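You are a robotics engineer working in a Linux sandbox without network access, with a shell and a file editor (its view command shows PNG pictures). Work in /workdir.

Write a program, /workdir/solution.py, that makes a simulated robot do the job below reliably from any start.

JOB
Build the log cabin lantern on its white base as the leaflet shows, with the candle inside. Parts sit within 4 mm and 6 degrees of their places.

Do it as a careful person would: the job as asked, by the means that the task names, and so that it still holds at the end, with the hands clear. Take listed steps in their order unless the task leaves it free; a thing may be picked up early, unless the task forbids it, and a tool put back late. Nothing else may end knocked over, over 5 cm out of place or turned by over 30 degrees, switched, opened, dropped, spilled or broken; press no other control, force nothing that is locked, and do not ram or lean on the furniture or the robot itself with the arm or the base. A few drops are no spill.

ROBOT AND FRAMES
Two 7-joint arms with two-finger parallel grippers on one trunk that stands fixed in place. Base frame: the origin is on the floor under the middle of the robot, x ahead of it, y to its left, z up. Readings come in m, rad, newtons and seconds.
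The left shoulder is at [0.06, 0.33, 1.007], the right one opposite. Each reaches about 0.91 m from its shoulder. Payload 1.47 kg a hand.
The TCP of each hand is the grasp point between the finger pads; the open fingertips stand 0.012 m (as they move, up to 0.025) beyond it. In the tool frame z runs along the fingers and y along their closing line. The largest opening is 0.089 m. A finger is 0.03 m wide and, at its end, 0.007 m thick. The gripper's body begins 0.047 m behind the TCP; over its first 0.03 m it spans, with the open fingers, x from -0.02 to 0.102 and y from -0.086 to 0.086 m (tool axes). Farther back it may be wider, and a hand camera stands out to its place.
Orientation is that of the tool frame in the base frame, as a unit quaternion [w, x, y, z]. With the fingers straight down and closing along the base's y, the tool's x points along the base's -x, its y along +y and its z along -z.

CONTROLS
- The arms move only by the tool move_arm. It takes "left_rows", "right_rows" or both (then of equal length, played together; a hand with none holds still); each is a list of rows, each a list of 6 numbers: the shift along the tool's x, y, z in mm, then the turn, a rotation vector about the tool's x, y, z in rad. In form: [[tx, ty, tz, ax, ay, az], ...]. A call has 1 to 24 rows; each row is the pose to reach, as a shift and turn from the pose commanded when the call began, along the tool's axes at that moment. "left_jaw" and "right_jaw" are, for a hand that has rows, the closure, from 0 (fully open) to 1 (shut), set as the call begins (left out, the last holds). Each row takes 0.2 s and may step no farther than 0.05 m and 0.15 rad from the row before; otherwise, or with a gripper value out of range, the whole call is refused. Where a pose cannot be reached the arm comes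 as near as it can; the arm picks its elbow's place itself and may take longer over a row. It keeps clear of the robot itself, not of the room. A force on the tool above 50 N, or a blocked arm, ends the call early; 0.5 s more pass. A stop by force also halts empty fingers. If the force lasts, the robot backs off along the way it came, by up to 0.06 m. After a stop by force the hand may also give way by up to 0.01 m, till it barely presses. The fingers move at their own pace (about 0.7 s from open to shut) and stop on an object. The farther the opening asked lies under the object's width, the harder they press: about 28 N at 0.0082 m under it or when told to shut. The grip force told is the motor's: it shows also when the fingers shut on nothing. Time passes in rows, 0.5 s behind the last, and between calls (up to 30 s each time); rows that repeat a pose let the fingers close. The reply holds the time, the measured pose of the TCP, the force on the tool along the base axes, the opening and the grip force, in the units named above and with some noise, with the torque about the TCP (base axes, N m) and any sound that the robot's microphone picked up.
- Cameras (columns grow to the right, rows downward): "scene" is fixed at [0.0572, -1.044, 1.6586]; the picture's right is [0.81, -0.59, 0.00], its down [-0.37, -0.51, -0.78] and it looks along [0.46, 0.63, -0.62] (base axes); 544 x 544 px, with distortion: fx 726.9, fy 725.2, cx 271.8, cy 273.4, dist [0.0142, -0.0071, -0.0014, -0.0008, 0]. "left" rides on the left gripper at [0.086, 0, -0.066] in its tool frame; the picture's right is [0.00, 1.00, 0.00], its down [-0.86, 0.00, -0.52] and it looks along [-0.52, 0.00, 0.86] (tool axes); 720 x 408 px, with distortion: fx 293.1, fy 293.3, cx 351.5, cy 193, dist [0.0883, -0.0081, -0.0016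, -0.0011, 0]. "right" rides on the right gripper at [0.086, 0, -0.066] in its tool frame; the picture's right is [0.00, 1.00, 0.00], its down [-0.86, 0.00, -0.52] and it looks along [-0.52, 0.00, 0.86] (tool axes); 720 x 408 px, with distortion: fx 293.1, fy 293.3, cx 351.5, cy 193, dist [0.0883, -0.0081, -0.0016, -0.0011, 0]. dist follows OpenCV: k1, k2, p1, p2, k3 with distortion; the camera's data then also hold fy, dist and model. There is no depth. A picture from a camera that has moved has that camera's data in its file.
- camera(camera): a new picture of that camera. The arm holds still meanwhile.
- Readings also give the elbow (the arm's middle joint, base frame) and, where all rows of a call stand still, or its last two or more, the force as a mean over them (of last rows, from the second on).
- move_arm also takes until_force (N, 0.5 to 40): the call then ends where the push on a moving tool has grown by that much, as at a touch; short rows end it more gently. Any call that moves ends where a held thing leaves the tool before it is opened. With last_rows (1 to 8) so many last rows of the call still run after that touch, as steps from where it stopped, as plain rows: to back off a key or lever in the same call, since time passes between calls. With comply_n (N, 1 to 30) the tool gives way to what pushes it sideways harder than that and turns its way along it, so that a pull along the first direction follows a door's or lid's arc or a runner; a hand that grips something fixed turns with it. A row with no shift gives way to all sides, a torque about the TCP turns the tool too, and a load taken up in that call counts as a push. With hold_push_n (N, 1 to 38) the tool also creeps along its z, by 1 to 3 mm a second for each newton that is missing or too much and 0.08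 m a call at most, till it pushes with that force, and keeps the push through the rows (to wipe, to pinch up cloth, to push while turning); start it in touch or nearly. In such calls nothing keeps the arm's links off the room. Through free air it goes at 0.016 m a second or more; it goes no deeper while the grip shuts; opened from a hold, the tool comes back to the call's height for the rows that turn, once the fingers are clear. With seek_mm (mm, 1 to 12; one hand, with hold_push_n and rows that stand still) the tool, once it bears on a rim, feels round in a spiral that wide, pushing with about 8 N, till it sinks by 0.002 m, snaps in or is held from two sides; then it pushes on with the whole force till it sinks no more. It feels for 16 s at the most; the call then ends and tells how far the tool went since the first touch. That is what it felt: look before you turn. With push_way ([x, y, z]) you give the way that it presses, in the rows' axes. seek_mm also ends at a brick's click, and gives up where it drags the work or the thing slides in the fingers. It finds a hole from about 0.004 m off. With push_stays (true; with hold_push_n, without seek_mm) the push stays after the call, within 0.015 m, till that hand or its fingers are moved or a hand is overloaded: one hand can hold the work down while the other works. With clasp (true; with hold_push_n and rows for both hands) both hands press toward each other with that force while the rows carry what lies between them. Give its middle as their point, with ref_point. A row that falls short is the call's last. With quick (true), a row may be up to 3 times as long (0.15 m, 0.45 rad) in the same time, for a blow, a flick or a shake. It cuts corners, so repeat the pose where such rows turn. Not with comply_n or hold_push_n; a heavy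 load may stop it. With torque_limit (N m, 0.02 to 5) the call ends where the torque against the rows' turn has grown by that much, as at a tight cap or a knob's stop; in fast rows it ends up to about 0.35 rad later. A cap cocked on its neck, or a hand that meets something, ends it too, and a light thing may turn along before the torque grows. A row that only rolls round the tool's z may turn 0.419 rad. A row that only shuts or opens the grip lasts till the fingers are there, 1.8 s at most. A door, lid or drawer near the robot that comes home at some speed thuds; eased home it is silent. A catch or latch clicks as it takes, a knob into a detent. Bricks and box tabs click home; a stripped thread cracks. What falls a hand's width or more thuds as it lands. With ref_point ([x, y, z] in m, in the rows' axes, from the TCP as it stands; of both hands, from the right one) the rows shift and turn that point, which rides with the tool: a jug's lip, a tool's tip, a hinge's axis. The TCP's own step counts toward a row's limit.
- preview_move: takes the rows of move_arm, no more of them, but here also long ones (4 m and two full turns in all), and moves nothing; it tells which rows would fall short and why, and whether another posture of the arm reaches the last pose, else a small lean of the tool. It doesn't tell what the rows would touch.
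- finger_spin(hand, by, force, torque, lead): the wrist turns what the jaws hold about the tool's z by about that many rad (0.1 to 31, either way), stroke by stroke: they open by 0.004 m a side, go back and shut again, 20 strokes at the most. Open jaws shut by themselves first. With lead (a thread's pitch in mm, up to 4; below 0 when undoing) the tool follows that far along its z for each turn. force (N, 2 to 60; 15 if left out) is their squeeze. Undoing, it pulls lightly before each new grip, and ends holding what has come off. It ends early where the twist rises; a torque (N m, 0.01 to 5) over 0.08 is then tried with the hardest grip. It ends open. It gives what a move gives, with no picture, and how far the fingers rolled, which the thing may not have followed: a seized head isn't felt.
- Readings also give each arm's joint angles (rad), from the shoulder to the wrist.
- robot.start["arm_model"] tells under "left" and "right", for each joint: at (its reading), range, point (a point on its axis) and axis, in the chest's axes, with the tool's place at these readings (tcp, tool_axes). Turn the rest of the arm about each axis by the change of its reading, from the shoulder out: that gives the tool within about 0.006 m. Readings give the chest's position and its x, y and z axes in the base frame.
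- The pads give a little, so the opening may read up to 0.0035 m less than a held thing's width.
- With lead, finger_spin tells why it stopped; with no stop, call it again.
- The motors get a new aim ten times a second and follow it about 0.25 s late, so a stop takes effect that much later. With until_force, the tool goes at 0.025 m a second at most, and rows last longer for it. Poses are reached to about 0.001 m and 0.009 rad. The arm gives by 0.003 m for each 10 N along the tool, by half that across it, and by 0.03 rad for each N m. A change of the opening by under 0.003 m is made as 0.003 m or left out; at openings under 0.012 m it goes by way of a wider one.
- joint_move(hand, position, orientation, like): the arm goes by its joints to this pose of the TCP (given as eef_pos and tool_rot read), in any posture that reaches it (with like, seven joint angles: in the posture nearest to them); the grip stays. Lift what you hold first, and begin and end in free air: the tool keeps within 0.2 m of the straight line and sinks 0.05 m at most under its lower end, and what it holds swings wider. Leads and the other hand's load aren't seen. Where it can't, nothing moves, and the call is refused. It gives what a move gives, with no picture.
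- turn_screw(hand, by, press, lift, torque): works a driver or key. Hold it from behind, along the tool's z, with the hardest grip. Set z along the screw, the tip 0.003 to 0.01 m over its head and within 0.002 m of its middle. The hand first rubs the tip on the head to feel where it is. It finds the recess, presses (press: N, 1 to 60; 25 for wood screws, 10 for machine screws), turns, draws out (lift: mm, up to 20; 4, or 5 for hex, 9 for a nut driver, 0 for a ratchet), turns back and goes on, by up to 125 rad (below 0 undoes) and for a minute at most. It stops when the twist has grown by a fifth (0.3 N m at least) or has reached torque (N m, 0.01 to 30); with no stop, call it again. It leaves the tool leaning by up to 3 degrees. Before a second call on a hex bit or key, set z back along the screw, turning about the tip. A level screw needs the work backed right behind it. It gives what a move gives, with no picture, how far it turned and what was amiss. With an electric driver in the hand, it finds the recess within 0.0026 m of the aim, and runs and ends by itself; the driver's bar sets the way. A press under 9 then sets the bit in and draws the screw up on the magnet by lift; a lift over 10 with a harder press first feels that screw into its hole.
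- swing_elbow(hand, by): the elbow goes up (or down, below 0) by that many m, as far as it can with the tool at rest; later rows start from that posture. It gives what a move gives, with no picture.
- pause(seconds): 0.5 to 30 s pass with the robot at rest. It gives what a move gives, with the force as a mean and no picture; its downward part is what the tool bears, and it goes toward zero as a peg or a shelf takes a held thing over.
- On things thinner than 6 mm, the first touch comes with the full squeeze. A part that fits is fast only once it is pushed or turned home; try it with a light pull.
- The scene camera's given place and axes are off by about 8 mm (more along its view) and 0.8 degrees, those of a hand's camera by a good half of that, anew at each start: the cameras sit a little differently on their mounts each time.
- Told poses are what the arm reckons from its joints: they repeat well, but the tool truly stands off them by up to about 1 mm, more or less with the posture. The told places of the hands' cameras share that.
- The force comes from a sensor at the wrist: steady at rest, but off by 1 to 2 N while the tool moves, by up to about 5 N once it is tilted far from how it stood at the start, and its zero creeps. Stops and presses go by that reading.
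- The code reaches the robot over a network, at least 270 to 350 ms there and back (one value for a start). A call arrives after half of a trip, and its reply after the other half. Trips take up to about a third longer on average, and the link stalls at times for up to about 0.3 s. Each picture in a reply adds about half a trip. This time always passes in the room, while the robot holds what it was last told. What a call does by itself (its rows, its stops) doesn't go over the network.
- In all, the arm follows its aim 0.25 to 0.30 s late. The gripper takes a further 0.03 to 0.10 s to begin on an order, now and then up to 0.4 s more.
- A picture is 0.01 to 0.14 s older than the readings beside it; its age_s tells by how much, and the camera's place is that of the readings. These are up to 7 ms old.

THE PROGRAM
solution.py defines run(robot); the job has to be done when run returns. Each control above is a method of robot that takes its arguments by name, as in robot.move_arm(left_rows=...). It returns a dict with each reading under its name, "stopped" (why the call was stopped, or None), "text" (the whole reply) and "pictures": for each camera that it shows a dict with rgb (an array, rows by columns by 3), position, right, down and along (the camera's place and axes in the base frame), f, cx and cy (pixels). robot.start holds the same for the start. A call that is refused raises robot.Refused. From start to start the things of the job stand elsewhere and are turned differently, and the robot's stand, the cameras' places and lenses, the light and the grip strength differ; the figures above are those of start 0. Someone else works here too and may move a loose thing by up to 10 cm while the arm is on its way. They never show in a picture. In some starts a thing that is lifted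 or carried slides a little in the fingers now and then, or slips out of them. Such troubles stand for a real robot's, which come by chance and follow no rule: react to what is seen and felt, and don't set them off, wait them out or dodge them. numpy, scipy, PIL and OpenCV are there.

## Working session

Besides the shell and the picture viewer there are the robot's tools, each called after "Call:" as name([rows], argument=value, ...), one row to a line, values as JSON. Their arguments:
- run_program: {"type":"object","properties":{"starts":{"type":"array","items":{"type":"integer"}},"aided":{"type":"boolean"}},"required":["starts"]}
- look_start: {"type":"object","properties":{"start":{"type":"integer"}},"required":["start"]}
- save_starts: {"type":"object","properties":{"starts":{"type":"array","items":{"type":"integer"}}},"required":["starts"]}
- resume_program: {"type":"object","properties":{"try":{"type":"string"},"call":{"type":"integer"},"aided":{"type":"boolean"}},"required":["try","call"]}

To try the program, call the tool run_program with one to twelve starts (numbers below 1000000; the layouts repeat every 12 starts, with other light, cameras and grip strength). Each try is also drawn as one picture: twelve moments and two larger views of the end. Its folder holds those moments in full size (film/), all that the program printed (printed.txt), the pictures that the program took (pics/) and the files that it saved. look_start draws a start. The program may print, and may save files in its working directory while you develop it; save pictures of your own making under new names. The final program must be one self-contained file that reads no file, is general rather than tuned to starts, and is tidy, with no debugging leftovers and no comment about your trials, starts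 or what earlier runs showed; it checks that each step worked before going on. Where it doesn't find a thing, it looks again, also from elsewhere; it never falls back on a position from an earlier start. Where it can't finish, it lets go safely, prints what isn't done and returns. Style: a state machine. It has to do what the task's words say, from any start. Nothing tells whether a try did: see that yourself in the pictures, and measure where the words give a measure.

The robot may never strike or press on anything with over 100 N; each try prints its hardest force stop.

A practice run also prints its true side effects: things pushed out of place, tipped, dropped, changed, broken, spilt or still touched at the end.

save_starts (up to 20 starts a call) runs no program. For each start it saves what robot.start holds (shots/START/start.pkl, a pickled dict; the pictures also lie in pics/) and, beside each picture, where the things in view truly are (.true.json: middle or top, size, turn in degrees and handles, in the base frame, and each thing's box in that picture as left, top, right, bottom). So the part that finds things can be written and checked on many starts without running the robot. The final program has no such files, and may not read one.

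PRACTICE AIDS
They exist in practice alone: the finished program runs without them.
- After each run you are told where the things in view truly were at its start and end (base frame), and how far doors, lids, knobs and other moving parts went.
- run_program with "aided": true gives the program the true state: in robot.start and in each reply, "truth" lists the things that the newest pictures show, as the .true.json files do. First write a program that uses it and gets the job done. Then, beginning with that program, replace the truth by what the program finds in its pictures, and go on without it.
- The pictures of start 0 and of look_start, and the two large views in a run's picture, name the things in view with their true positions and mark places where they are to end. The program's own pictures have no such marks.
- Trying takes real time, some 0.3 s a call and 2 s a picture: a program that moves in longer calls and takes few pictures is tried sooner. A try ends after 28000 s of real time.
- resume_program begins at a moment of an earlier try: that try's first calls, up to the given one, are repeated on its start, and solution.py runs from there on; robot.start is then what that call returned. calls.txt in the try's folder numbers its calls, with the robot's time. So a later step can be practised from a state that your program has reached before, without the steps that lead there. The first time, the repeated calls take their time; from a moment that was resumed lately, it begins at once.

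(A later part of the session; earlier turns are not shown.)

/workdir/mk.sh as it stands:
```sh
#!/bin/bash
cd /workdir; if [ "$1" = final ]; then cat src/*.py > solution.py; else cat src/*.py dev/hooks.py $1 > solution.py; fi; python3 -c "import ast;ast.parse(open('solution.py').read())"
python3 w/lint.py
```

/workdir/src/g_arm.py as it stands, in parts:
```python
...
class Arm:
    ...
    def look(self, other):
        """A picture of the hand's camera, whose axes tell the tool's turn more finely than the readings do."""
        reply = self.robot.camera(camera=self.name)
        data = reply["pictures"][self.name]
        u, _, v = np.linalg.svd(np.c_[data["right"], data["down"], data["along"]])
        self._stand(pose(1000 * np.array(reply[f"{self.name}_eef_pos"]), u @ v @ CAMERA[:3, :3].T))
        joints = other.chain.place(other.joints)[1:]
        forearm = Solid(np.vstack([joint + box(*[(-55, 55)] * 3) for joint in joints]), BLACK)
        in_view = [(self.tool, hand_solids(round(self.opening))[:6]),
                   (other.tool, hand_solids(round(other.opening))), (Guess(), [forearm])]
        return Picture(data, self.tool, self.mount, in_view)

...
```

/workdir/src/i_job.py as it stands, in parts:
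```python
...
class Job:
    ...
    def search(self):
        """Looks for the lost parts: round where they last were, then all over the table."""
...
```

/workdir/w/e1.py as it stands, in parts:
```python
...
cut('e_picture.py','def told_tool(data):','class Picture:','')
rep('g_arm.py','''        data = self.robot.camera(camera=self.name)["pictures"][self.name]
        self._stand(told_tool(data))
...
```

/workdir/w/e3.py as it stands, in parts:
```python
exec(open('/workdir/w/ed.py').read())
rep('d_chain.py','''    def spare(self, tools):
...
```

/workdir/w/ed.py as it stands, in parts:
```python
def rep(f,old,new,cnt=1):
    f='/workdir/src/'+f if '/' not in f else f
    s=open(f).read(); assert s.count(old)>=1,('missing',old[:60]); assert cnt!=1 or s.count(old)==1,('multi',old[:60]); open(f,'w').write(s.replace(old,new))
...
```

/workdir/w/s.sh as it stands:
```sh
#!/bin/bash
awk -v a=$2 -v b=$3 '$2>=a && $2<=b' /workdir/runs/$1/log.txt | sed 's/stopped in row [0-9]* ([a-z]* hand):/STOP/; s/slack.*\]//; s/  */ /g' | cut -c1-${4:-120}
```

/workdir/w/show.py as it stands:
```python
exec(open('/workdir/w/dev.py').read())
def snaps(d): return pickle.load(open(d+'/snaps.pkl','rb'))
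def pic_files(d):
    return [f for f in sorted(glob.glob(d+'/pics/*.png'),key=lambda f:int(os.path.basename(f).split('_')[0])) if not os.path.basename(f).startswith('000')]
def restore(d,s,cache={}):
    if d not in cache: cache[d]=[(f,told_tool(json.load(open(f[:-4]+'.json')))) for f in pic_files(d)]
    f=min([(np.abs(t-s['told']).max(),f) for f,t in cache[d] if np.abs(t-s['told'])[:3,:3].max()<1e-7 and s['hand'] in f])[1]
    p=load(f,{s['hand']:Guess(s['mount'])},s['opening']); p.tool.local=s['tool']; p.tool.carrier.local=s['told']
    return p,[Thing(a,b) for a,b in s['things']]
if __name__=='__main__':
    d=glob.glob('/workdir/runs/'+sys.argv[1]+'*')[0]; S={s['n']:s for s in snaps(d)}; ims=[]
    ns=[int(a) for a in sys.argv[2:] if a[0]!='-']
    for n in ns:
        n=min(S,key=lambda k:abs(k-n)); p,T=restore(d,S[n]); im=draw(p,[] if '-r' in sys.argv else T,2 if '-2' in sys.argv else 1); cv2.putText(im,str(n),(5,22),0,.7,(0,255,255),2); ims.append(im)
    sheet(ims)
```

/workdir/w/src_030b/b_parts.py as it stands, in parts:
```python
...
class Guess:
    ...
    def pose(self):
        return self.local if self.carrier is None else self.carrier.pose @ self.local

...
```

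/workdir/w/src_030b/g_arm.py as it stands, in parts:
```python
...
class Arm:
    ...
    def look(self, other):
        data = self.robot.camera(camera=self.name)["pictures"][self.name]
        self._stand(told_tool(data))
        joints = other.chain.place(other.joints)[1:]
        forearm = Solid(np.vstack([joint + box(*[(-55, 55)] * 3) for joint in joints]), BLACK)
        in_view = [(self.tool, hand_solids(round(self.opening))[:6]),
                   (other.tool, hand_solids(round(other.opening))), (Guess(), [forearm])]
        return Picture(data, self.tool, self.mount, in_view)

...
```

```bash
cd /workdir; export OMP_NUM_THREADS=1; cat > w/e4.py <<'EOF'
exec(open('/workdir/w/ed.py').read())
rep('g_arm.py','''        reply = self.robot.camera(camera=self.name)
        data = reply["pictures"][self.name]
''','''        data = self.robot.camera(camera=self.name)["pictures"][self.name]
''')
rep('g_arm.py','''pose(1000 * np.array(reply[f"{self.name}_eef_pos"]), u @ v''','''pose(self.tool.carrier.pose[:3, 3], u @ v''')
EOF
python3 w/e4.py; ./mk.sh; sed -n 64,82p src/g_arm.py; grep -n "class Guess" -A32 src/b_parts.py
```

```text
defined twice []
unused []
long [] lines 2397
        except self.robot.Refused:
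            places = [self.tool.pose] + [self.chain.place(q)[0] for q in np.linspace(self.joints, joints, 9)[1:]]
            return self.follow([p for a, b in zip(places, places[1:]) for p in line_of(a, b, 35)])
        self.tool = Guess()
        return self._read(reply)

    def look(self, other):
        """A picture of the hand's camera, whose axes tell the tool's turn more finely than the readings do."""
        data = self.robot.camera(camera=self.name)["pictures"][self.name]
        u, _, v = np.linalg.svd(np.c_[data["right"], data["down"], data["along"]])
        self._stand(pose(self.tool.carrier.pose[:3, 3], u @ v @ CAMERA[:3, :3].T))
        joints = other.chain.place(other.joints)[1:]
        forearm = Solid(np.vstack([joint + box(*[(-55, 55)] * 3) for joint in joints]), BLACK)
        in_view = [(self.tool, hand_solids(round(self.opening))[:6]),
                   (other.tool, hand_solids(round(other.opening))), (Guess(), [forearm])]
        return Picture(data, self.tool, self.mount, in_view)

    def body(self):
        return Thing("hand", self.tool.pose, hand_shape(round(self.opening)))
102:class Guess:
103-    """A pose that pictures can improve, kept relative to whatever carries it.
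104-
105-    With `nominal`, each fit draws it toward that value instead of toward its last one.
106-    """
107-
108-    def __init__(self, local=np.eye(4), carrier=None, nominal=None):
109-        self.local, self.carrier, self.nominal = local, carrier, nominal
110-
111-    @property
112-    def pose(self):
113-        return self.local if self.carrier is None else self.carrier.pose @ self.local
114-
115-    @property
116-    def lineage(self):
117-        return [self] + (self.carrier.lineage if self.carrier else [])
118-
119-    def put(self, place):
120-        self.local = place if self.carrier is None else inverse(self.carrier.pose) @ place
121-
122-    def ride(self, carrier):
123-        place, self.carrier, self.nominal = self.pose, carrier, None
124-        self.put(place)
125-
126-    def anchor(self):
127-        self.nominal = self.local
128-
129-
130-class Thing(Guess):
131-    def __init__(self, kind, place, shape=None):
132-        super().__init__(place)
133-        self.kind, self.shape = kind, shape or shape_of(kind)
134-
```

Call:
run_program(starts=[107])

```text
start 107: the program ran to its end; ended at 1119 s after 511 calls; force stops 0; side effects: none; picture: runs/037_start107/film.png
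truly, at the start (base frame, m): cabin base middle [0.712, -0.053, 0.755], turned -89.0 degrees; battery candle middle [0.563, 0.076, 0.758], turned -105.0 degrees; long dark log middle [0.648, 0.263, 0.751], turned -94.0 degrees; long dark log middle [0.828, 0.234, 0.751], turned -75.0 degrees; short log middle [0.6, -0.234, 0.751], turned 1.0 degrees; short log middle [0.586, -0.288, 0.751], turned 10.0 degrees; long pale log middle [0.531, 0.224, 0.751], turned -82.0 degrees; long pale log middle [0.707, 0.24, 0.751], turned -87.0 degrees; short log middle [0.604, -0.348, 0.751], turned 4.0 degrees; short log middle [0.58, -0.398, 0.751], turned 5.0 degrees; long pale log middle [0.6, 0.239, 0.751], turned -90.0 degrees; long pale log middle [0.751, 0.235, 0.751], turned -90.0 degrees; gable middle [0.63, 0.399, 0.773], turned -6.0 degrees; gable middle [0.749, -0.506, 0.773], turned -16.0 degrees; ridge beam middle [0.854, -0.337, 0.76], turned -88.0 degrees; roof board middle [0.544, -0.078, 0.751], turned -88.0 degrees
truly, at the end (base frame, m): cabin base middle [0.712, -0.053, 0.755], turned -89.0 degrees; battery candle middle [0.712, -0.028, 0.774], turned -104.0 degrees; long dark log middle [0.762, -0.027, 0.767], turned -89.0 degrees; long dark log middle [0.662, -0.03, 0.767], turned -89.0 degrees; short log middle [0.711, 0.042, 0.778], turned 1.0 degrees; long pale log middle [0.761, -0.027, 0.81], turned -89.0 degrees; long pale log middle [0.661, -0.03, 0.81], turned -89.0 degrees; short log middle [0.71, 0.042, 0.8], turned 1.0 degrees; long pale log middle [0.762, -0.027, 0.789], turned -89.0 degrees; long pale log middle [0.662, -0.03, 0.789], turned -89.0 degrees; gable middle [0.71, 0.042, 0.844], turned 1.0 degrees; gable middle [0.713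, -0.098, 0.844], turned 1.0 degrees; ridge beam middle [0.711, -0.028, 0.881], turned -89.0 degrees; roof board middle [0.76, -0.028, 0.857], turned -89.0 degrees; roof board middle [0.664, -0.029, 0.857], turned -89.0 degrees; chimney middle [0.711, -0.028, 0.905], turned -71.0 degrees
The lantern is built.
```

```bash
cd /workdir; export OMP_NUM_THREADS=1; python3 w/sum.py 037; cat > w/sw.py <<'EOF'
import sys,glob,re,numpy as np
R=[]
for d in sorted(sum([glob.glob('/workdir/runs/'+a+'*') for a in sys.argv[1:]],[])):
    H=[]
    for l in open(d+'/log.txt'):
        m=re.search(r'swing len (\d+) miss ([\d.]+) dev (\d+) gap (-?\d+) ends (-?\d+) (-?\d+)',l)
        if m: R.append((*map(float,m.groups()),d[-8:],l[:9]))
        if 'height' in l: H.append(float(l.split()[-1]))
    print(d[-12:],'heights',H)
A=np.array([r[:6] for r in R]); print(len(A),'dev pct',np.percentile(A[:,2],[50,90,99,100]),'miss',np.percentile(A[:,1],[50,90,99,100]))
for r in sorted(R,key=lambda r:r[3]-min(18,r[4],r[5]))[:6]: print(r)
for r in sorted(R,key=lambda r:-r[2])[:5]: print(r)
EOF
python3 w/sw.py 037; grep -c REFUSED runs/037*/log.txt
```

```text
== 037_start107 1118 511  The lantern is built.
   125 53 plan dark log [827.6 234.4 739.5] final [762. -26.7 755.9] left z [ 3. -4. -9.] [ 2. -5. -9.] w 22.8 at [-22.8 -4. 33.7] cost 1.2 cp
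     136 57 see dark log e0.09 c0.38 s0.88 moved [ 18.4 -14. -0.3 -0.5 0.4 0.3] 
     136 57 lose dark log [818.6 213. 739.1]
     181 76 gather upright [('dark log', ([838.4, 139.2, 750.5]), ([-0., 0., 1.]), 'e0.67 c0.91')]
      heights 14.1 11.6 11.4 0.2  793 362  ridge [ 78
   worst seat 1.3 inspected 1.5
037_start107 heights [0.8, -0.6, -1.1, -0.2, 0.6, -0.7, -0.4, 0.3, -0.2, -0.3, -0.1, 0.9, 0.3, -0.4, 14.1, 11.6, 11.4, 0.2, -0.0, 0.4, 0.0, -0.5, 1.0, -0.6]
141 dev pct [ 2.  5. 11. 15.] miss [0.02  0.06  0.086 0.12 ]
(952.0, 0.01, 1.0, 19.0, 19.0, 40.0, 'start107', ' 501 230 ')
(846.0, 0.02, 1.0, 17.0, 16.0, 40.0, 'start107', ' 744 338 ')
(688.0, 0.02, 2.0, 19.0, 40.0, 24.0, 'start107', ' 759 346 ')
(1023.0, 0.01, 1.0, 20.0, 18.0, 40.0, 'start107', ' 108  45 ')
(776.0, 0.02, 1.0, 20.0, 40.0, 25.0, 'start107', '1028 473 ')
(558.0, 0.03, 1.0, 21.0, 33.0, 39.0, 'start107', ' 727 330 ')
(3650.0, 0.04, 15.0, 21.0, 9.0, 40.0, 'start107', ' 553 255 ')
(3902.0, 0.05, 11.0, 40.0, 40.0, 40.0, 'start107', ' 277 120 ')
(3612.0, 0.03, 11.0, 25.0, 10.0, 40.0, 'start107', ' 387 176 ')
(3572.0, 0.04, 10.0, 40.0, 40.0, 40.0, 'start107', ' 131  54 ')
(3900.0, 0.04, 10.0, 40.0, 40.0, 40.0, 'start107', ' 444 201 ')
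0
```

View /workdir/runs/037_start107/film.png

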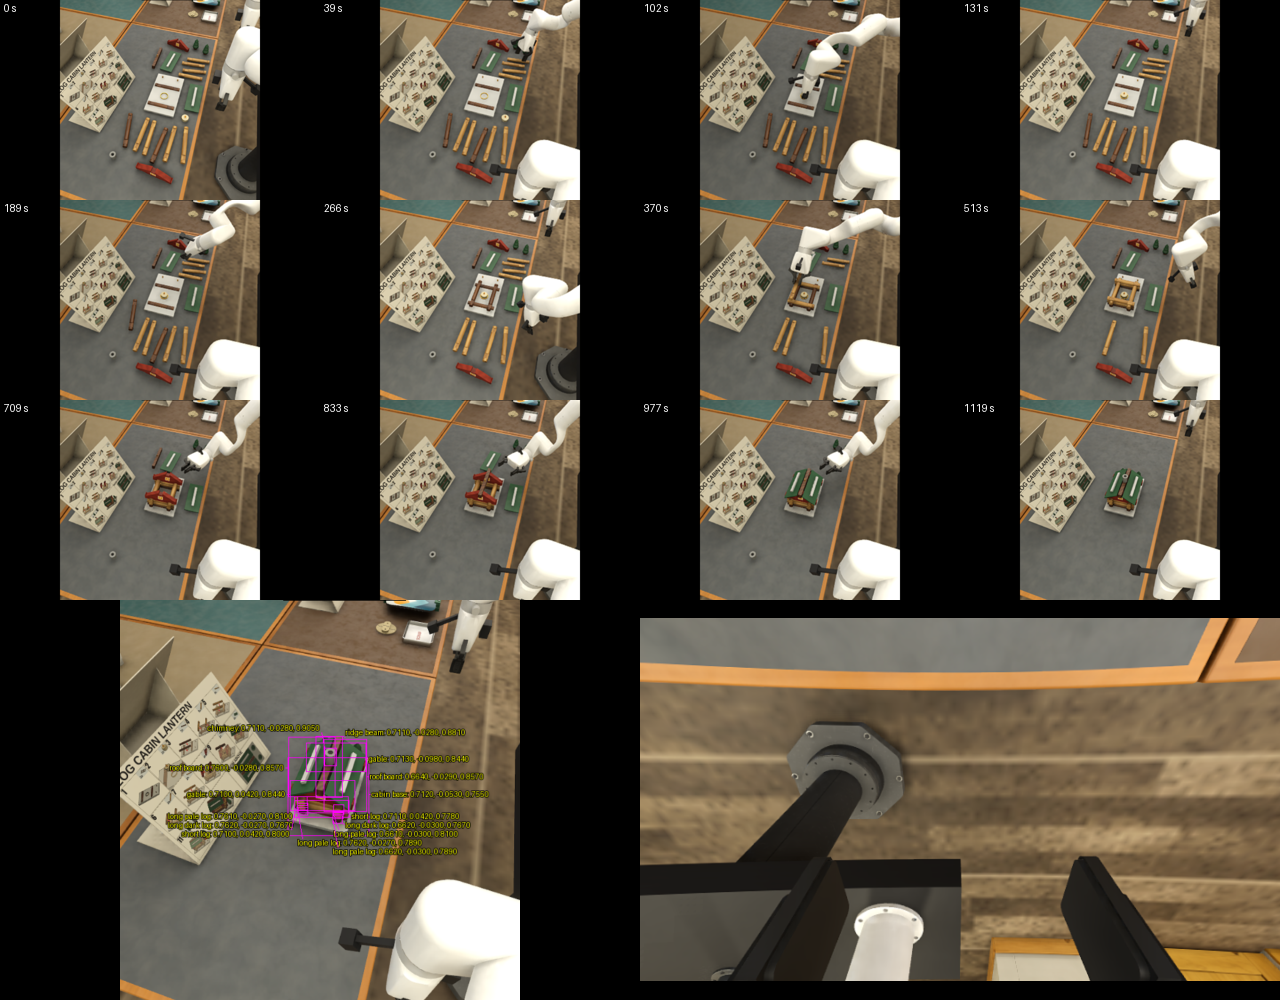

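```bash
cd /workdir; export OMP_NUM_THREADS=1; w/s.sh 037_start107 344 368 150 | grep -v swing; python3 w/show.py 037_start107 354 355 -2
```

```text
 755 344 move r 7 [ 758.5 -554.7 823. ] F [-0.2 0.1 -0.7] w18.1 
 757 345 join r 0 [ 758.4 -555.3 921. ] F [-0.3 0. -0.3] w18.1 
 759 346 join r 0 [711.6 -51.2 944.6] F [-0.9 -0.1 0.3] w18.1 
 762 347 join l 0 [ 569.2 -15.7 1122.4] F [-0.1 -0.5 -0.1] w31.1 
 765 348 join l 0 [569. -14.9 871.5] F [-0.2 -0.4 -0.1] w31.1 
 765 348 LINE_UP
 765 350 see ridge e0.72 c0.75 s1.44 moved [-0.6 0.5 1.4 0.6 0.6 0.1] 
 770 351 move r 10 [712.4 -54.2 912.5] F [-0.7 0.1 -0.5] w18.1 
 770 353 see ridge e0.70 c0.78 s1.43 moved [-0. 0.1 -0.3 -0.1 -0. 0.2] 
 770 353 LOWER
 774 354 move r 16 [712.3 -53.8 908.3] F [-0.2 -0.1 -0.1] w18.1 STOP the force on the tool changed by as much as was asked; the 
 774 354 height 14.1
 778 355 move r 13 [712. -53.8 908. ] F [-0.6 0.2 -0.2] w18.1 
 780 356 move r 13 [712.8 -54.3 905.8] F [-0.5 -0.4 0.6] w18.1 STOP the force on the tool changed by as much as was asked; the 
 780 356 height 11.6
 784 357 move r 13 [711.5 -53.6 905.2] F [-1.4 0.5 2.5] w18.1 
 786 358 move r 11 [711.6 -54. 905.6] F [-0.3 0. 1. ] w18.1 STOP the force on the tool changed by as much as was asked; the 
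 786 358 height 11.4
 789 359 move r 13 [712.7 -54.2 903.1] F [-1.2 -0.1 -0.2] w18.1 
 793 360 move r 10 [712.6 -55.1 894.4] F [-0.5 -0.1 0.7] w18.1 STOP the force on the tool changed by as much as was asked; the
 793 360 height 0.2
 793 362 see ridge e0.69 c0.71 s1.31 moved [ 0.2 0. 0.2 0.1 -0.3 0.2] 
 793 362 CENTRE
 796 363 move r 2 [711.9 -54.2 894.5] F [-0.4 -0.2 1.8] w18.1 
 796 363 RELEASE
 798 364 move r 1 [711.6 -54. 893. ] F [-0.3 0. 0.4] w27.4 
 800 365 move r 5 [711.2 -53.6 933.2] F [-0.3 -0.1 0. ] w27.4 
 800 367 see ridge e0.71 c0.75 s1.80 moved [ 0.1 -0.1 -0.2 0.6 -0.1 -0.2] 
 800 367 seated ridge [ 0.1 -0.2 -0.2 0.6 -0.1 -0.4]
 800 367 CHOOSE
 800 367 INSPECT
 803 368 join l 0 [568.8 -15.9 932.8] F [-0.2 -0.6 -0.4] w31.1 
```

View /workdir/w/a.png

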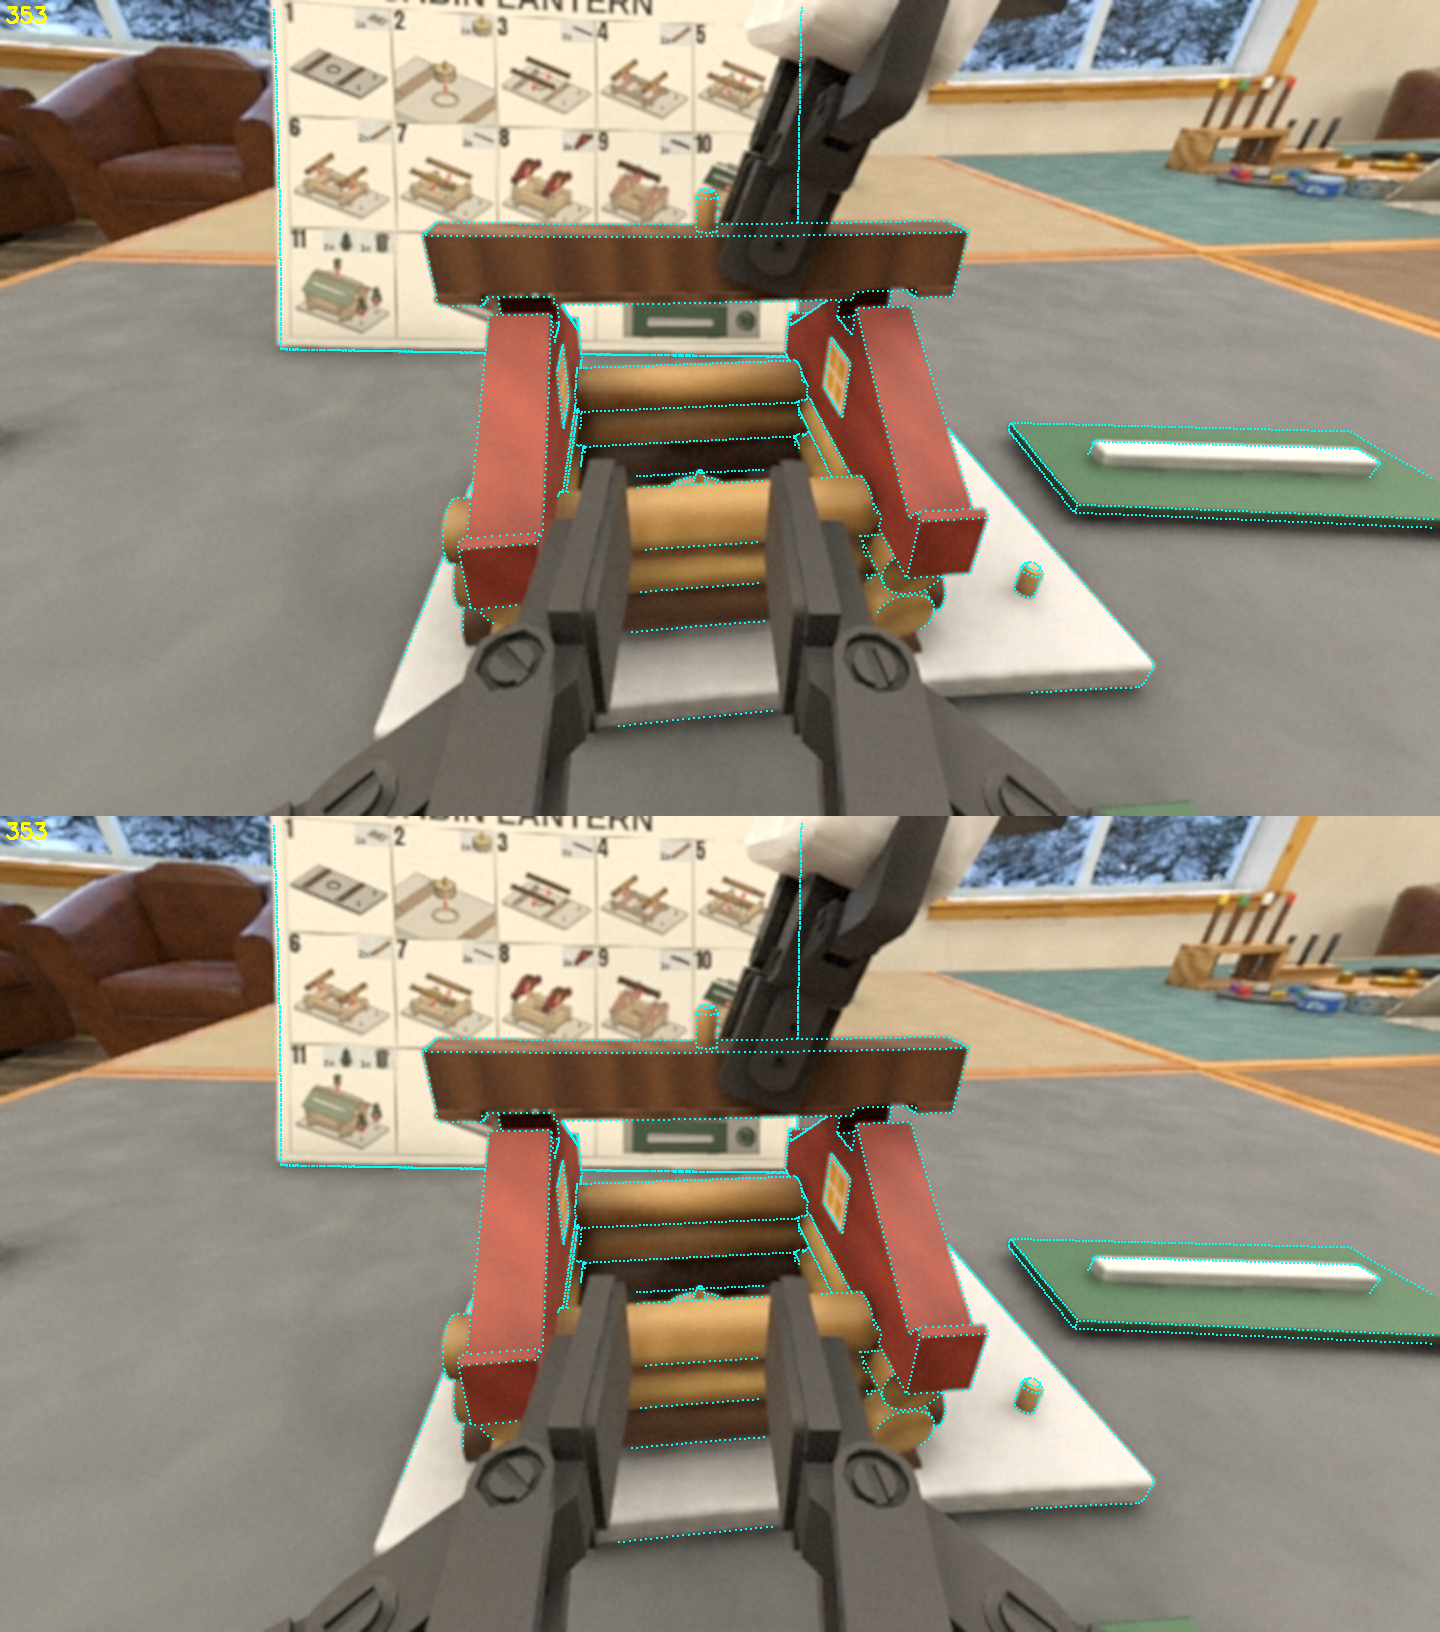

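Call:
run_program(starts=[103,108,109,110,111,112,113])

```text
start 103: the program ran to its end; ended at 1236 s after 558 calls; force stops 0; side effects: none; picture: runs/038_start103/film.png
truly, at the start (base frame, m): cabin base middle [0.721, -0.065, 0.755], turned -91.0 degrees; battery candle middle [0.575, 0.059, 0.758], turned -71.0 degrees; long dark log middle [0.654, 0.218, 0.751], turned -92.0 degrees; long dark log middle [0.819, 0.198, 0.751], turned -104.0 degrees; short log middle [0.572, -0.244, 0.751], turned -4.0 degrees; short log middle [0.6, -0.295, 0.751], turned 0.0 degrees; long pale log middle [0.545, 0.224, 0.751], turned -90.0 degrees; long pale log middle [0.698, 0.235, 0.751], turned -90.0 degrees; short log middle [0.594, -0.35, 0.751], turned 5.0 degrees; short log middle [0.596, -0.416, 0.751], turned 2.0 degrees; long pale log middle [0.593, 0.234, 0.751], turned -93.0 degrees; long pale log middle [0.75, 0.241, 0.751], turned -85.0 degrees; gable middle [0.601, 0.397, 0.773], turned -5.0 degrees; gable middle [0.759, -0.495, 0.773], turned -5.0 degrees; ridge beam middle [0.877, -0.295, 0.76], turned -69.0 degrees; roof board middle [0.553, -0.09, 0.751], turned -94.0 degrees
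truly, at the end (base frame, m): cabin base middle [0.721, -0.065, 0.755], turned -91.0 degrees; battery candle middle [0.722, -0.039, 0.774], turned -72.0 degrees; long dark log middle [0.772, -0.041, 0.767], turned -91.0 degrees; long dark log middle [0.672, -0.038, 0.767], turned -91.0 degrees; short log middle [0.721, -0.109, 0.778], turned -1.0 degrees; long pale log middle [0.772, -0.041, 0.789], turned -91.0 degrees; long pale log middle [0.672, -0.04, 0.81], turned -91.0 degrees; short log middle [0.721, -0.11, 0.8], turned -1.0 degrees; long pale log middle [0.772, -0.041, 0.81], turned -91.0 degrees; long pale log middle [0.672, -0.039, 0.789], turned -91.0 degrees; gable middle [0.721, -0.11, 0.844], turned -1.0 degrees; gable middle [0.724, 0.03, 0.844], turned -1.0 degrees; ridge beam middle [0.723, -0.039, 0.881], turned -91.0 degrees; roof board middle [0.771, -0.041, 0.857], turned -91.0 degrees; roof board middle [0.675, -0.039, 0.857], turned -91.0 degrees; chimney middle [0.723, -0.039, 0.905], turned -79.0 degrees
The lantern is built.

start 108: the program ran to its end; ended at 1183 s after 536 calls; force stops 0; side effects: none; picture: runs/038_start108/film.png
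truly, at the start (base frame, m): cabin base middle [0.71, -0.048, 0.755], turned -88.0 degrees; battery candle middle [0.553, 0.07, 0.758], turned -73.0 degrees; long dark log middle [0.65, 0.216, 0.751], turned -95.0 degrees; long dark log middle [0.792, 0.249, 0.751], turned -91.0 degrees; short log middle [0.579, -0.231, 0.751], turned -1.0 degrees; short log middle [0.583, -0.29, 0.751], turned -2.0 degrees; long pale log middle [0.534, 0.221, 0.751], turned -83.0 degrees; long pale log middle [0.702, 0.228, 0.751], turned -89.0 degrees; short log middle [0.594, -0.353, 0.751], turned 10.0 degrees; short log middle [0.584, -0.41, 0.751], turned -1.0 degrees; long pale log middle [0.589, 0.235, 0.751], turned -90.0 degrees; long pale log middle [0.747, 0.216, 0.751], turned -89.0 degrees; gable middle [0.643, 0.364, 0.773], turned 3.0 degrees; gable middle [0.766, -0.523, 0.773], turned 20.0 degrees; ridge beam middle [0.918, -0.34, 0.76], turned -83.0 degrees; roof board middle [0.542, -0.084, 0.751], turned -88.0 degrees
truly, at the end (base frame, m): cabin base middle [0.71, -0.048, 0.755], turned -88.0 degrees; battery candle middle [0.709, -0.024, 0.774], turned -72.0 degrees; long dark log middle [0.759, -0.022, 0.767], turned -88.0 degrees; long dark log middle [0.659, -0.025, 0.767], turned -88.0 degrees; short log middle [0.708, 0.046, 0.778], turned 2.0 degrees; short log middle [0.711, -0.093, 0.8], turned 2.0 degrees; long pale log middle [0.76, -0.022, 0.789], turned -88.0 degrees; long pale log middle [0.659, -0.025, 0.81], turned -88.0 degrees; short log middle [0.712, -0.093, 0.778], turned 2.0 degrees; short log middle [0.708, 0.047, 0.8], turned 2.0 degrees; long pale log middle [0.759, -0.022, 0.81], turned -89.0 degrees; long pale log middle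 [0.66, -0.025, 0.789], turned -88.0 degrees; gable middle [0.707, 0.047, 0.844], turned 1.0 degrees; gable middle [0.711, -0.094, 0.844], turned 1.0 degrees; ridge beam middle [0.709, -0.023, 0.881], turned -89.0 degrees; roof board middle [0.757, -0.022, 0.857], turned -89.0 degrees
The lantern is built.

start 109: the program ran to its end; ended at 2847 s after 1176 calls; force stops 0; side effects: none; picture: runs/038_start109/film.png
truly, at the start (base frame, m): cabin base middle [0.712, -0.046, 0.755], turned -88.0 degrees; battery candle middle [0.528, 0.075, 0.758], turned -75.0 degrees; long dark log middle [0.637, 0.249, 0.751], turned -86.0 degrees; long dark log middle [0.81, 0.249, 0.751], turned -88.0 degrees; short log middle [0.592, -0.239, 0.751], turned -6.0 degrees; short log middle [0.579, -0.299, 0.751], turned 5.0 degrees; long pale log middle [0.539, 0.228, 0.751], turned -97.0 degrees; long pale log middle [0.697, 0.219, 0.751], turned -86.0 degrees; short log middle [0.589, -0.354, 0.751], turned 1.0 degrees; short log middle [0.595, -0.401, 0.751], turned -4.0 degrees; long pale log middle [0.589, 0.235, 0.751], turned -90.0 degrees; long pale log middle [0.75, 0.236, 0.751], turned -94.0 degrees; gable middle [0.642, 0.386, 0.773], turned 0.0 degrees; gable middle [0.803, -0.509, 0.773], turned -20.0 degrees; ridge beam middle [0.886, -0.344, 0.76], turned -106.0 degrees; roof board middle [0.548, -0.078, 0.751], turned -93.0 degrees
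truly, at the end (base frame, m): cabin base middle [0.711, -0.046, 0.755], turned -88.0 degrees; battery candle middle [0.71, -0.022, 0.774], turned -82.0 degrees; long dark log middle [0.76, -0.02, 0.767], turned 92.0 degrees; long dark log middle [0.659, -0.023, 0.767], turned -88.0 degrees; short log middle [0.708, 0.049, 0.778], turned 2.0 degrees; short log middle [0.66, -0.002, 0.81], turned 92.0 degrees; long pale log middle [0.76, -0.02, 0.811], turned -88.0 degrees; long pale log middle [0.659, -0.023, 0.789], turned -89.0 degrees; short log middle [0.711, -0.091, 0.778], turned 2.0 degrees; short log middle [0.708, 0.049, 0.8], turned 2.0 degrees; long pale log middle [0.692, -0.091, 0.804], turned -179.0 degrees; long pale log middle [0.759, -0.019, 0.789], turned -89.0 degrees; gable middle [0.708, 0.049, 0.844], turned 1.0 degrees; gable middle [0.715, -0.091, 0.847], turned 2.0 degrees; ridge beam middle [0.886, -0.344, 0.76], turned -106.0 degrees; roof board middle [0.548, -0.078, 0.751], turned -93.0 degrees
Stopped: the gable does not get to its seat
Not in place: gable, ridge, board, board, tree, tree, chimney

start 110: the program ran to its end; ended at 1111 s after 489 calls; force stops 0; side effects: none; picture: runs/038_start110/film.png
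truly, at the start (base frame, m): cabin base middle [0.726, -0.054, 0.755], turned -89.0 degrees; battery candle middle [0.583, 0.059, 0.758], turned -90.0 degrees; long dark log middle [0.639, 0.21, 0.751], turned -96.0 degrees; long dark log middle [0.807, 0.208, 0.751], turned -89.0 degrees; short log middle [0.582, -0.236, 0.751], turned 4.0 degrees; short log middle [0.579, -0.308, 0.751], turned -1.0 degrees; long pale log middle [0.522, 0.244, 0.751], turned -83.0 degrees; long pale log middle [0.709, 0.222, 0.751], turned -91.0 degrees; short log middle [0.6, -0.35, 0.751], turned 0.0 degrees; short log middle [0.593, -0.419, 0.751], turned 1.0 degrees; long pale log middle [0.586, 0.248, 0.751], turned -88.0 degrees; long pale log middle [0.755, 0.249, 0.751], turned -91.0 degrees; gable middle [0.629, 0.396, 0.773], turned -17.0 degrees; gable middle [0.746, -0.498, 0.773], turned -1.0 degrees; ridge beam middle [0.845, -0.361, 0.76], turned -112.0 degrees; roof board middle [0.553, -0.086, 0.751], turned -90.0 degrees
truly, at the end (base frame, m): cabin base middle [0.726, -0.054, 0.755], turned -89.0 degrees; long dark log middle [0.775, -0.028, 0.767], turned -89.0 degrees; long dark log middle [0.675, -0.031, 0.767], turned -89.0 degrees; short log middle [0.724, 0.041, 0.778], turned 1.0 degrees; long pale log middle [0.777, -0.028, 0.81], turned -88.0 degrees; long pale log middle [0.676, -0.031, 0.789], turned -89.0 degrees; short log middle [0.727, -0.1, 0.778], turned 2.0 degrees; short log middle [0.728, -0.099, 0.8], turned 1.0 degrees; long pale log middle [0.776, -0.028, 0.789], turned -89.0 degrees; long pale log middle [0.677, -0.031, 0.81], turned -88.0 degrees; gable middle [0.725, 0.041, 0.844], turned 2.0 degrees; gable middle [0.729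, -0.099, 0.844], turned 2.0 degrees; ridge beam middle [0.727, -0.028, 0.881], turned -88.0 degrees; roof board middle [0.775, -0.028, 0.857], turned -88.0 degrees; roof board middle [0.679, -0.03, 0.857], turned -88.0 degrees; chimney middle [0.727, -0.028, 0.905], turned -113.0 degrees
The lantern is built.

start 111: the program ran to its end; ended at 1333 s after 605 calls; force stops 0; side effects: none; picture: runs/038_start111/film.png
truly, at the start (base frame, m): cabin base middle [0.712, -0.029, 0.755], turned -92.0 degrees; battery candle middle [0.564, 0.051, 0.758], turned -84.0 degrees; long dark log middle [0.643, 0.235, 0.751], turned -90.0 degrees; long dark log middle [0.807, 0.247, 0.751], turned -95.0 degrees; short log middle [0.6, -0.24, 0.751], turned 0.0 degrees; short log middle [0.591, -0.295, 0.751], turned -11.0 degrees; long pale log middle [0.547, 0.216, 0.751], turned -92.0 degrees; long pale log middle [0.7, 0.232, 0.751], turned -83.0 degrees; short log middle [0.582, -0.359, 0.751], turned -5.0 degrees; short log middle [0.597, -0.413, 0.751], turned -4.0 degrees; long pale log middle [0.589, 0.235, 0.751], turned -90.0 degrees; long pale log middle [0.751, 0.235, 0.751], turned -90.0 degrees; gable middle [0.585, 0.39, 0.773], turned 16.0 degrees; gable middle [0.858, -0.496, 0.773], turned -16.0 degrees; ridge beam middle [0.881, -0.338, 0.76], turned -81.0 degrees; roof board middle [0.556, -0.101, 0.751], turned -92.0 degrees
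truly, at the end (base frame, m): cabin base middle [0.712, -0.029, 0.755], turned -92.0 degrees; battery candle middle [0.713, -0.004, 0.774], turned -86.0 degrees; long dark log middle [0.763, -0.006, 0.767], turned -92.0 degrees; long dark log middle [0.663, -0.002, 0.767], turned -92.0 degrees; short log middle [0.716, 0.066, 0.778], turned -2.0 degrees; long pale log middle [0.764, -0.005, 0.789], turned -92.0 degrees; long pale log middle [0.763, -0.005, 0.81], turned -92.0 degrees; short log middle [0.716, 0.066, 0.8], turned -1.0 degrees; long pale log middle [0.663, -0.002, 0.81], turned -92.0 degrees; long pale log middle [0.663, -0.002, 0.789], turned -92.0 degrees; gable middle [0.716, 0.067, 0.844], turned -2.0 degrees; gable middle [0.71, -0.073, 0.844], turned -2.0 degrees; ridge beam middle [0.713, -0.002, 0.881], turned -93.0 degrees; roof board middle [0.665, -0.001, 0.857], turned -93.0 degrees; roof board middle [0.761, -0.005, 0.857], turned -93.0 degrees; chimney middle [0.712, -0.002, 0.905], turned -81.0 degrees
The lantern is built.

start 112: the program ran to its end; ended at 1044 s after 488 calls; force stops 0; side effects: none; picture: runs/038_start112/film.png
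truly, at the start (base frame, m): cabin base middle [0.717, -0.036, 0.755], turned -91.0 degrees; battery candle middle [0.53, 0.078, 0.758], turned -102.0 degrees; long dark log middle [0.653, 0.235, 0.751], turned -87.0 degrees; long dark log middle [0.822, 0.265, 0.751], turned -82.0 degrees; short log middle [0.601, -0.228, 0.751], turned 9.0 degrees; short log middle [0.575, -0.28, 0.751], turned 1.0 degrees; long pale log middle [0.546, 0.215, 0.751], turned -92.0 degrees; long pale log middle [0.706, 0.234, 0.751], turned -90.0 degrees; short log middle [0.6, -0.338, 0.751], turned 12.0 degrees; short log middle [0.596, -0.405, 0.751], turned -3.0 degrees; long pale log middle [0.597, 0.237, 0.751], turned -95.0 degrees; long pale log middle [0.751, 0.235, 0.751], turned -90.0 degrees; gable middle [0.606, 0.37, 0.773], turned -4.0 degrees; gable middle [0.843, -0.51, 0.773], turned -11.0 degrees; ridge beam middle [0.916, -0.255, 0.76], turned -109.0 degrees; roof board middle [0.551, -0.084, 0.751], turned -90.0 degrees
truly, at the end (base frame, m): cabin base middle [0.717, -0.036, 0.755], turned -91.0 degrees; battery candle middle [0.718, -0.011, 0.774], turned -103.0 degrees; short log middle [0.72, 0.059, 0.778], turned -1.0 degrees; short log middle [0.717, -0.081, 0.778], turned -1.0 degrees; long pale log middle [0.768, -0.011, 0.81], turned -91.0 degrees; long pale log middle [0.668, -0.01, 0.81], turned -91.0 degrees; short log middle [0.717, -0.081, 0.8], turned -1.0 degrees; short log middle [0.72, 0.059, 0.8], turned -1.0 degrees; long pale log middle [0.768, -0.012, 0.789], turned -91.0 degrees; long pale log middle [0.668, -0.01, 0.789], turned -91.0 degrees; gable middle [0.719, 0.059, 0.844], turned -1.0 degrees; gable middle [0.716, -0.081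, 0.844], turned -1.0 degrees; ridge beam middle [0.717, -0.011, 0.881], turned -91.0 degrees; roof board middle [0.766, -0.011, 0.857], turned -91.0 degrees; roof board middle [0.669, -0.009, 0.857], turned -91.0 degrees; chimney middle [0.717, -0.011, 0.905], turned -84.0 degrees
The lantern is built.

start 113: the program ran to its end; ended at 1203 s after 470 calls; force stops 0; side effects: none; picture: runs/038_start113/film.png
truly, at the start (base frame, m): cabin base middle [0.716, -0.031, 0.755], turned -87.0 degrees; battery candle middle [0.586, 0.087, 0.758], turned -88.0 degrees; long dark log middle [0.646, 0.253, 0.751], turned -85.0 degrees; long dark log middle [0.816, 0.274, 0.751], turned -92.0 degrees; short log middle [0.6, -0.24, 0.751], turned 0.0 degrees; short log middle [0.575, -0.302, 0.751], turned 2.0 degrees; long pale log middle [0.532, 0.245, 0.751], turned -101.0 degrees; long pale log middle [0.697, 0.235, 0.751], turned -90.0 degrees; short log middle [0.606, -0.36, 0.751], turned -4.0 degrees; short log middle [0.606, -0.407, 0.751], turned -3.0 degrees; long pale log middle [0.593, 0.24, 0.751], turned -87.0 degrees; long pale log middle [0.745, 0.239, 0.751], turned -90.0 degrees; gable middle [0.603, 0.399, 0.773], turned -14.0 degrees; gable middle [0.763, -0.511, 0.773], turned -18.0 degrees; ridge beam middle [0.918, -0.303, 0.76], turned -56.0 degrees; roof board middle [0.559, -0.103, 0.751], turned -84.0 degrees
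truly, at the end (base frame, m): cabin base middle [0.716, -0.031, 0.755], turned -87.0 degrees; battery candle middle [0.715, -0.006, 0.774], turned -85.0 degrees; long dark log middle [0.764, -0.004, 0.767], turned -87.0 degrees; long dark log middle [0.664, -0.008, 0.767], turned -87.0 degrees; short log middle [0.666, -0.022, 0.817], turned -87.0 degrees; short log middle [0.718, -0.075, 0.778], turned 2.0 degrees; long pale log middle [0.765, -0.003, 0.789], turned -88.0 degrees; long pale log middle [0.699, -0.074, 0.804], turned -179.0 degrees; short log middle [0.711, 0.065, 0.778], turned 2.0 degrees; short log middle [0.712, 0.066, 0.8], turned 2.0 degrees; long pale log middle [0.766, -0.003, 0.812], turned -87.0 degrees; long pale log middle [0.665, -0.006, 0.789], turned -87.0 degrees; gable middle [0.603, 0.399, 0.773], turned -14.0 degrees; gable middle [0.763, -0.511, 0.773], turned -18.0 degrees; ridge beam middle [0.918, -0.303, 0.76], turned -56.0 degrees; roof board middle [0.559, -0.103, 0.751], turned -84.0 degrees
Stopped: not found: pale log
Not in place: pale log, gable, gable, ridge, board, board, tree, tree, chimney
```

```bash
cd /workdir; export OMP_NUM_THREADS=1; for k in 109 113; do grep -E "gather|survey" runs/038_start$k/log.txt | head -6 | cut -c1-330; python3 w/sum.py 038_start$k | head -14 | cut -c1-200; done
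```

```text
  49  24   gather upright 15
  49  24   gather upright [('short log', array([ 588.3, -354.8,  750.5]), array([0., 0., 1.]), 'e0.80 c0.91'), ('pale log', array([749.4, 236.8, 749.9]), array([-0., -0.,  1.]), 'e0.69 c0.93'), ('dark log', array([809.4, 249.7, 750.1]), array([0., 0., 1.]), 'e0.62 c0.90')]
  49  24   gather upright []
  49  24   gather upright []
  49  24   survey 18 ['pale log'] [928.4 218.2] [array([ 0.2,  0.9, -8.2, -0.5,  0.1, -0.2]), array([-2. , -3.5,  4. ,  0.3,  0.5,  0.2])] cpu 34.0
 116  40   gather upright []
== 038_start109 2846 1173 Stopped: the gable does not get to its seat | Not in place: gable, ridge, board, board, tree, tree, chimney
     49 24 survey 18 ['pale log'] [928.4 218.2] [array([ 0.2, 0.9, -8.2, -0.5, 0.1, -0.2]), array([-2. , -3.5, 4. , 
     116 40 gather fallen [('pale log', ([ 559.4, -300.8, 750.2]), ([-0. , -0.4, 0.9]), 'e0.62 c0.84')]
   171 65 plan dark log [637.5 249.3 738.9] final [761.6 -19. 755.3] left z [ 2. -5. -9.] [ 2. -5. -9.] w 22.8 at [-2.8 -4. 33.7] cost 1.5 cpu
     188 73 join l 0 [682.7 30.1 841.8] F [-0.5 -0.6 -0.5] w0.0 stopped (left hand): the held thing left the tool; the commanded pose is now the measured 
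     188 73 DROPPED
     232 93 gather piled [('dark log', ([654.3, 61.5, 771.3]), ([0.1, 0.5, 0.8]), 'e0.76 c0.63')]
   533 231 plan short log [589.1 214.4 739.1] final [714.1 -91. 787.8] left z [ 0. 5. -9.] [ 5. 0. -9.] w 22.8 at [-4.9 -0. 30.4] cost 0.6 cpu
     558 243 see short log e0.31 c0.51 s0.85 moved [ 2.9 0.1 0.7 -0.5 -0. -0.1] 
     562 245 see short log e0.51 c0.50 s0.93 moved [36.4 -0.3 1.5 -0.7 1.1 0.2] 
     562 245 PUT_BACK
     580 253 lose short log [589.2 219.5 739.1]
     593 260 REFUSED joint_move it found no way there; nothing moved
     609 263 move l 8 [429.5 296.4 903.7] F [0. 2.6 0.5] w8ched as far as the arm can: row 7 (row 7: the arm would meet the robot's body; short by 0.003 m and 0.052 rad)
  46  24   gather upright 15
  46  24   gather upright [('tree', array([ 615.9, -485.1,  780.9]), array([0., 0., 1.]), 'e0.74 c0.85'), ('short log', array([ 572.7, -302.9,  750.7]), array([-0.,  0.,  1.]), 'e0.54 c0.89')]
  46  24   gather upright [('board', array([ 558.2, -102.9,  750.9]), array([ 0., -0.,  1.]), 'e0.72 c0.77'), ('short log', array([697.3, 214.8, 750.5]), array([-0.,  0.,  1.]), 'e0.50 c0.94')]
  46  24   survey 19 [] [900.3 136.3] [array([-8. , -1.5,  5.7, -0.3, -0. ,  0.4]), array([ 0.2, -2.9,  4.9,  0.4,  0.6,  0.2])] cpu 33.1
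 364 156   gather upright [('pale log', array([637.7, 193.2, 750.5]), array([ 0., -0.,  1.]), 'e0.76 c0.95')]
 623 269   gather upright []
== 038_start113 1202 470  Stopped: not found: pale log | Not in place: pale log, gable, gable, ridge, board, board, tree, tree, chimney
   214 90 plan short log [ 604.8 -359.9 739.7] final [712.6 63.5 766.5] right z [ 3. -0. -9.] [ 3. 0. -9.] w 22.8 at [-5.7 -0. 29.9] cost 0.3 
     238 100 BASE [ 0.1 -1.8 -0.1 0. -0. 0.2]
   301 130 plan pale log [531.2 245.2 739.7] final [764.5 -4.3 777.1] left z [-1. -6. -8.] [ 1. -6. -8.] w 22.8 at [25.6 1.8 31.8] cost 0.9 cp
     323 138 join l 0 [640.9 155.7 902.1] F [-0.4 -1. 0. ] w0.0 stopped (left hand): the held thing left the tool; the commanded pose is now the measured 
     323 138 DROPPED
     364 156 gather upright [('pale log', ([637.7, 193.2, 750.5]), ([ 0., -0., 1.]), 'e0.76 c0.95')]
   449 196 plan short log [699.3 214.4 739.6] final [713.1 63.2 788.1] left z [ 0. 2. -10.] [ 2. 0. -10.] w 22.8 at [ 3.1 0. 28.5] cost 0.4 cp
     462 201 see short log e0.41 c0.86 s1.00 moved [-0.7 -0.9 -0. 0. 0. 0.2] 
     474 207 see short log e0.37 c0.58 s0.89 moved [-2. -0.4 0.1 0.7 -1.3 -0.3] 
     478 209 see short log e0.37 c0.51 s0.89 moved [-0. 0. 0. 0.3 0. 0. ] 
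      heights 6.6 6.2 6.3 6.3 6.0  507 219  short log 
     507 220 see short log e0.34 c0.58 s0.88 moved [ 0.1 0. 0.1 -0.1 -0.7 0.1] 
     511 222 see short log e0.31 c0.52 s0.88 moved [ 0.1 0.1 0.2 0.2 -0.7 0. ] 
```

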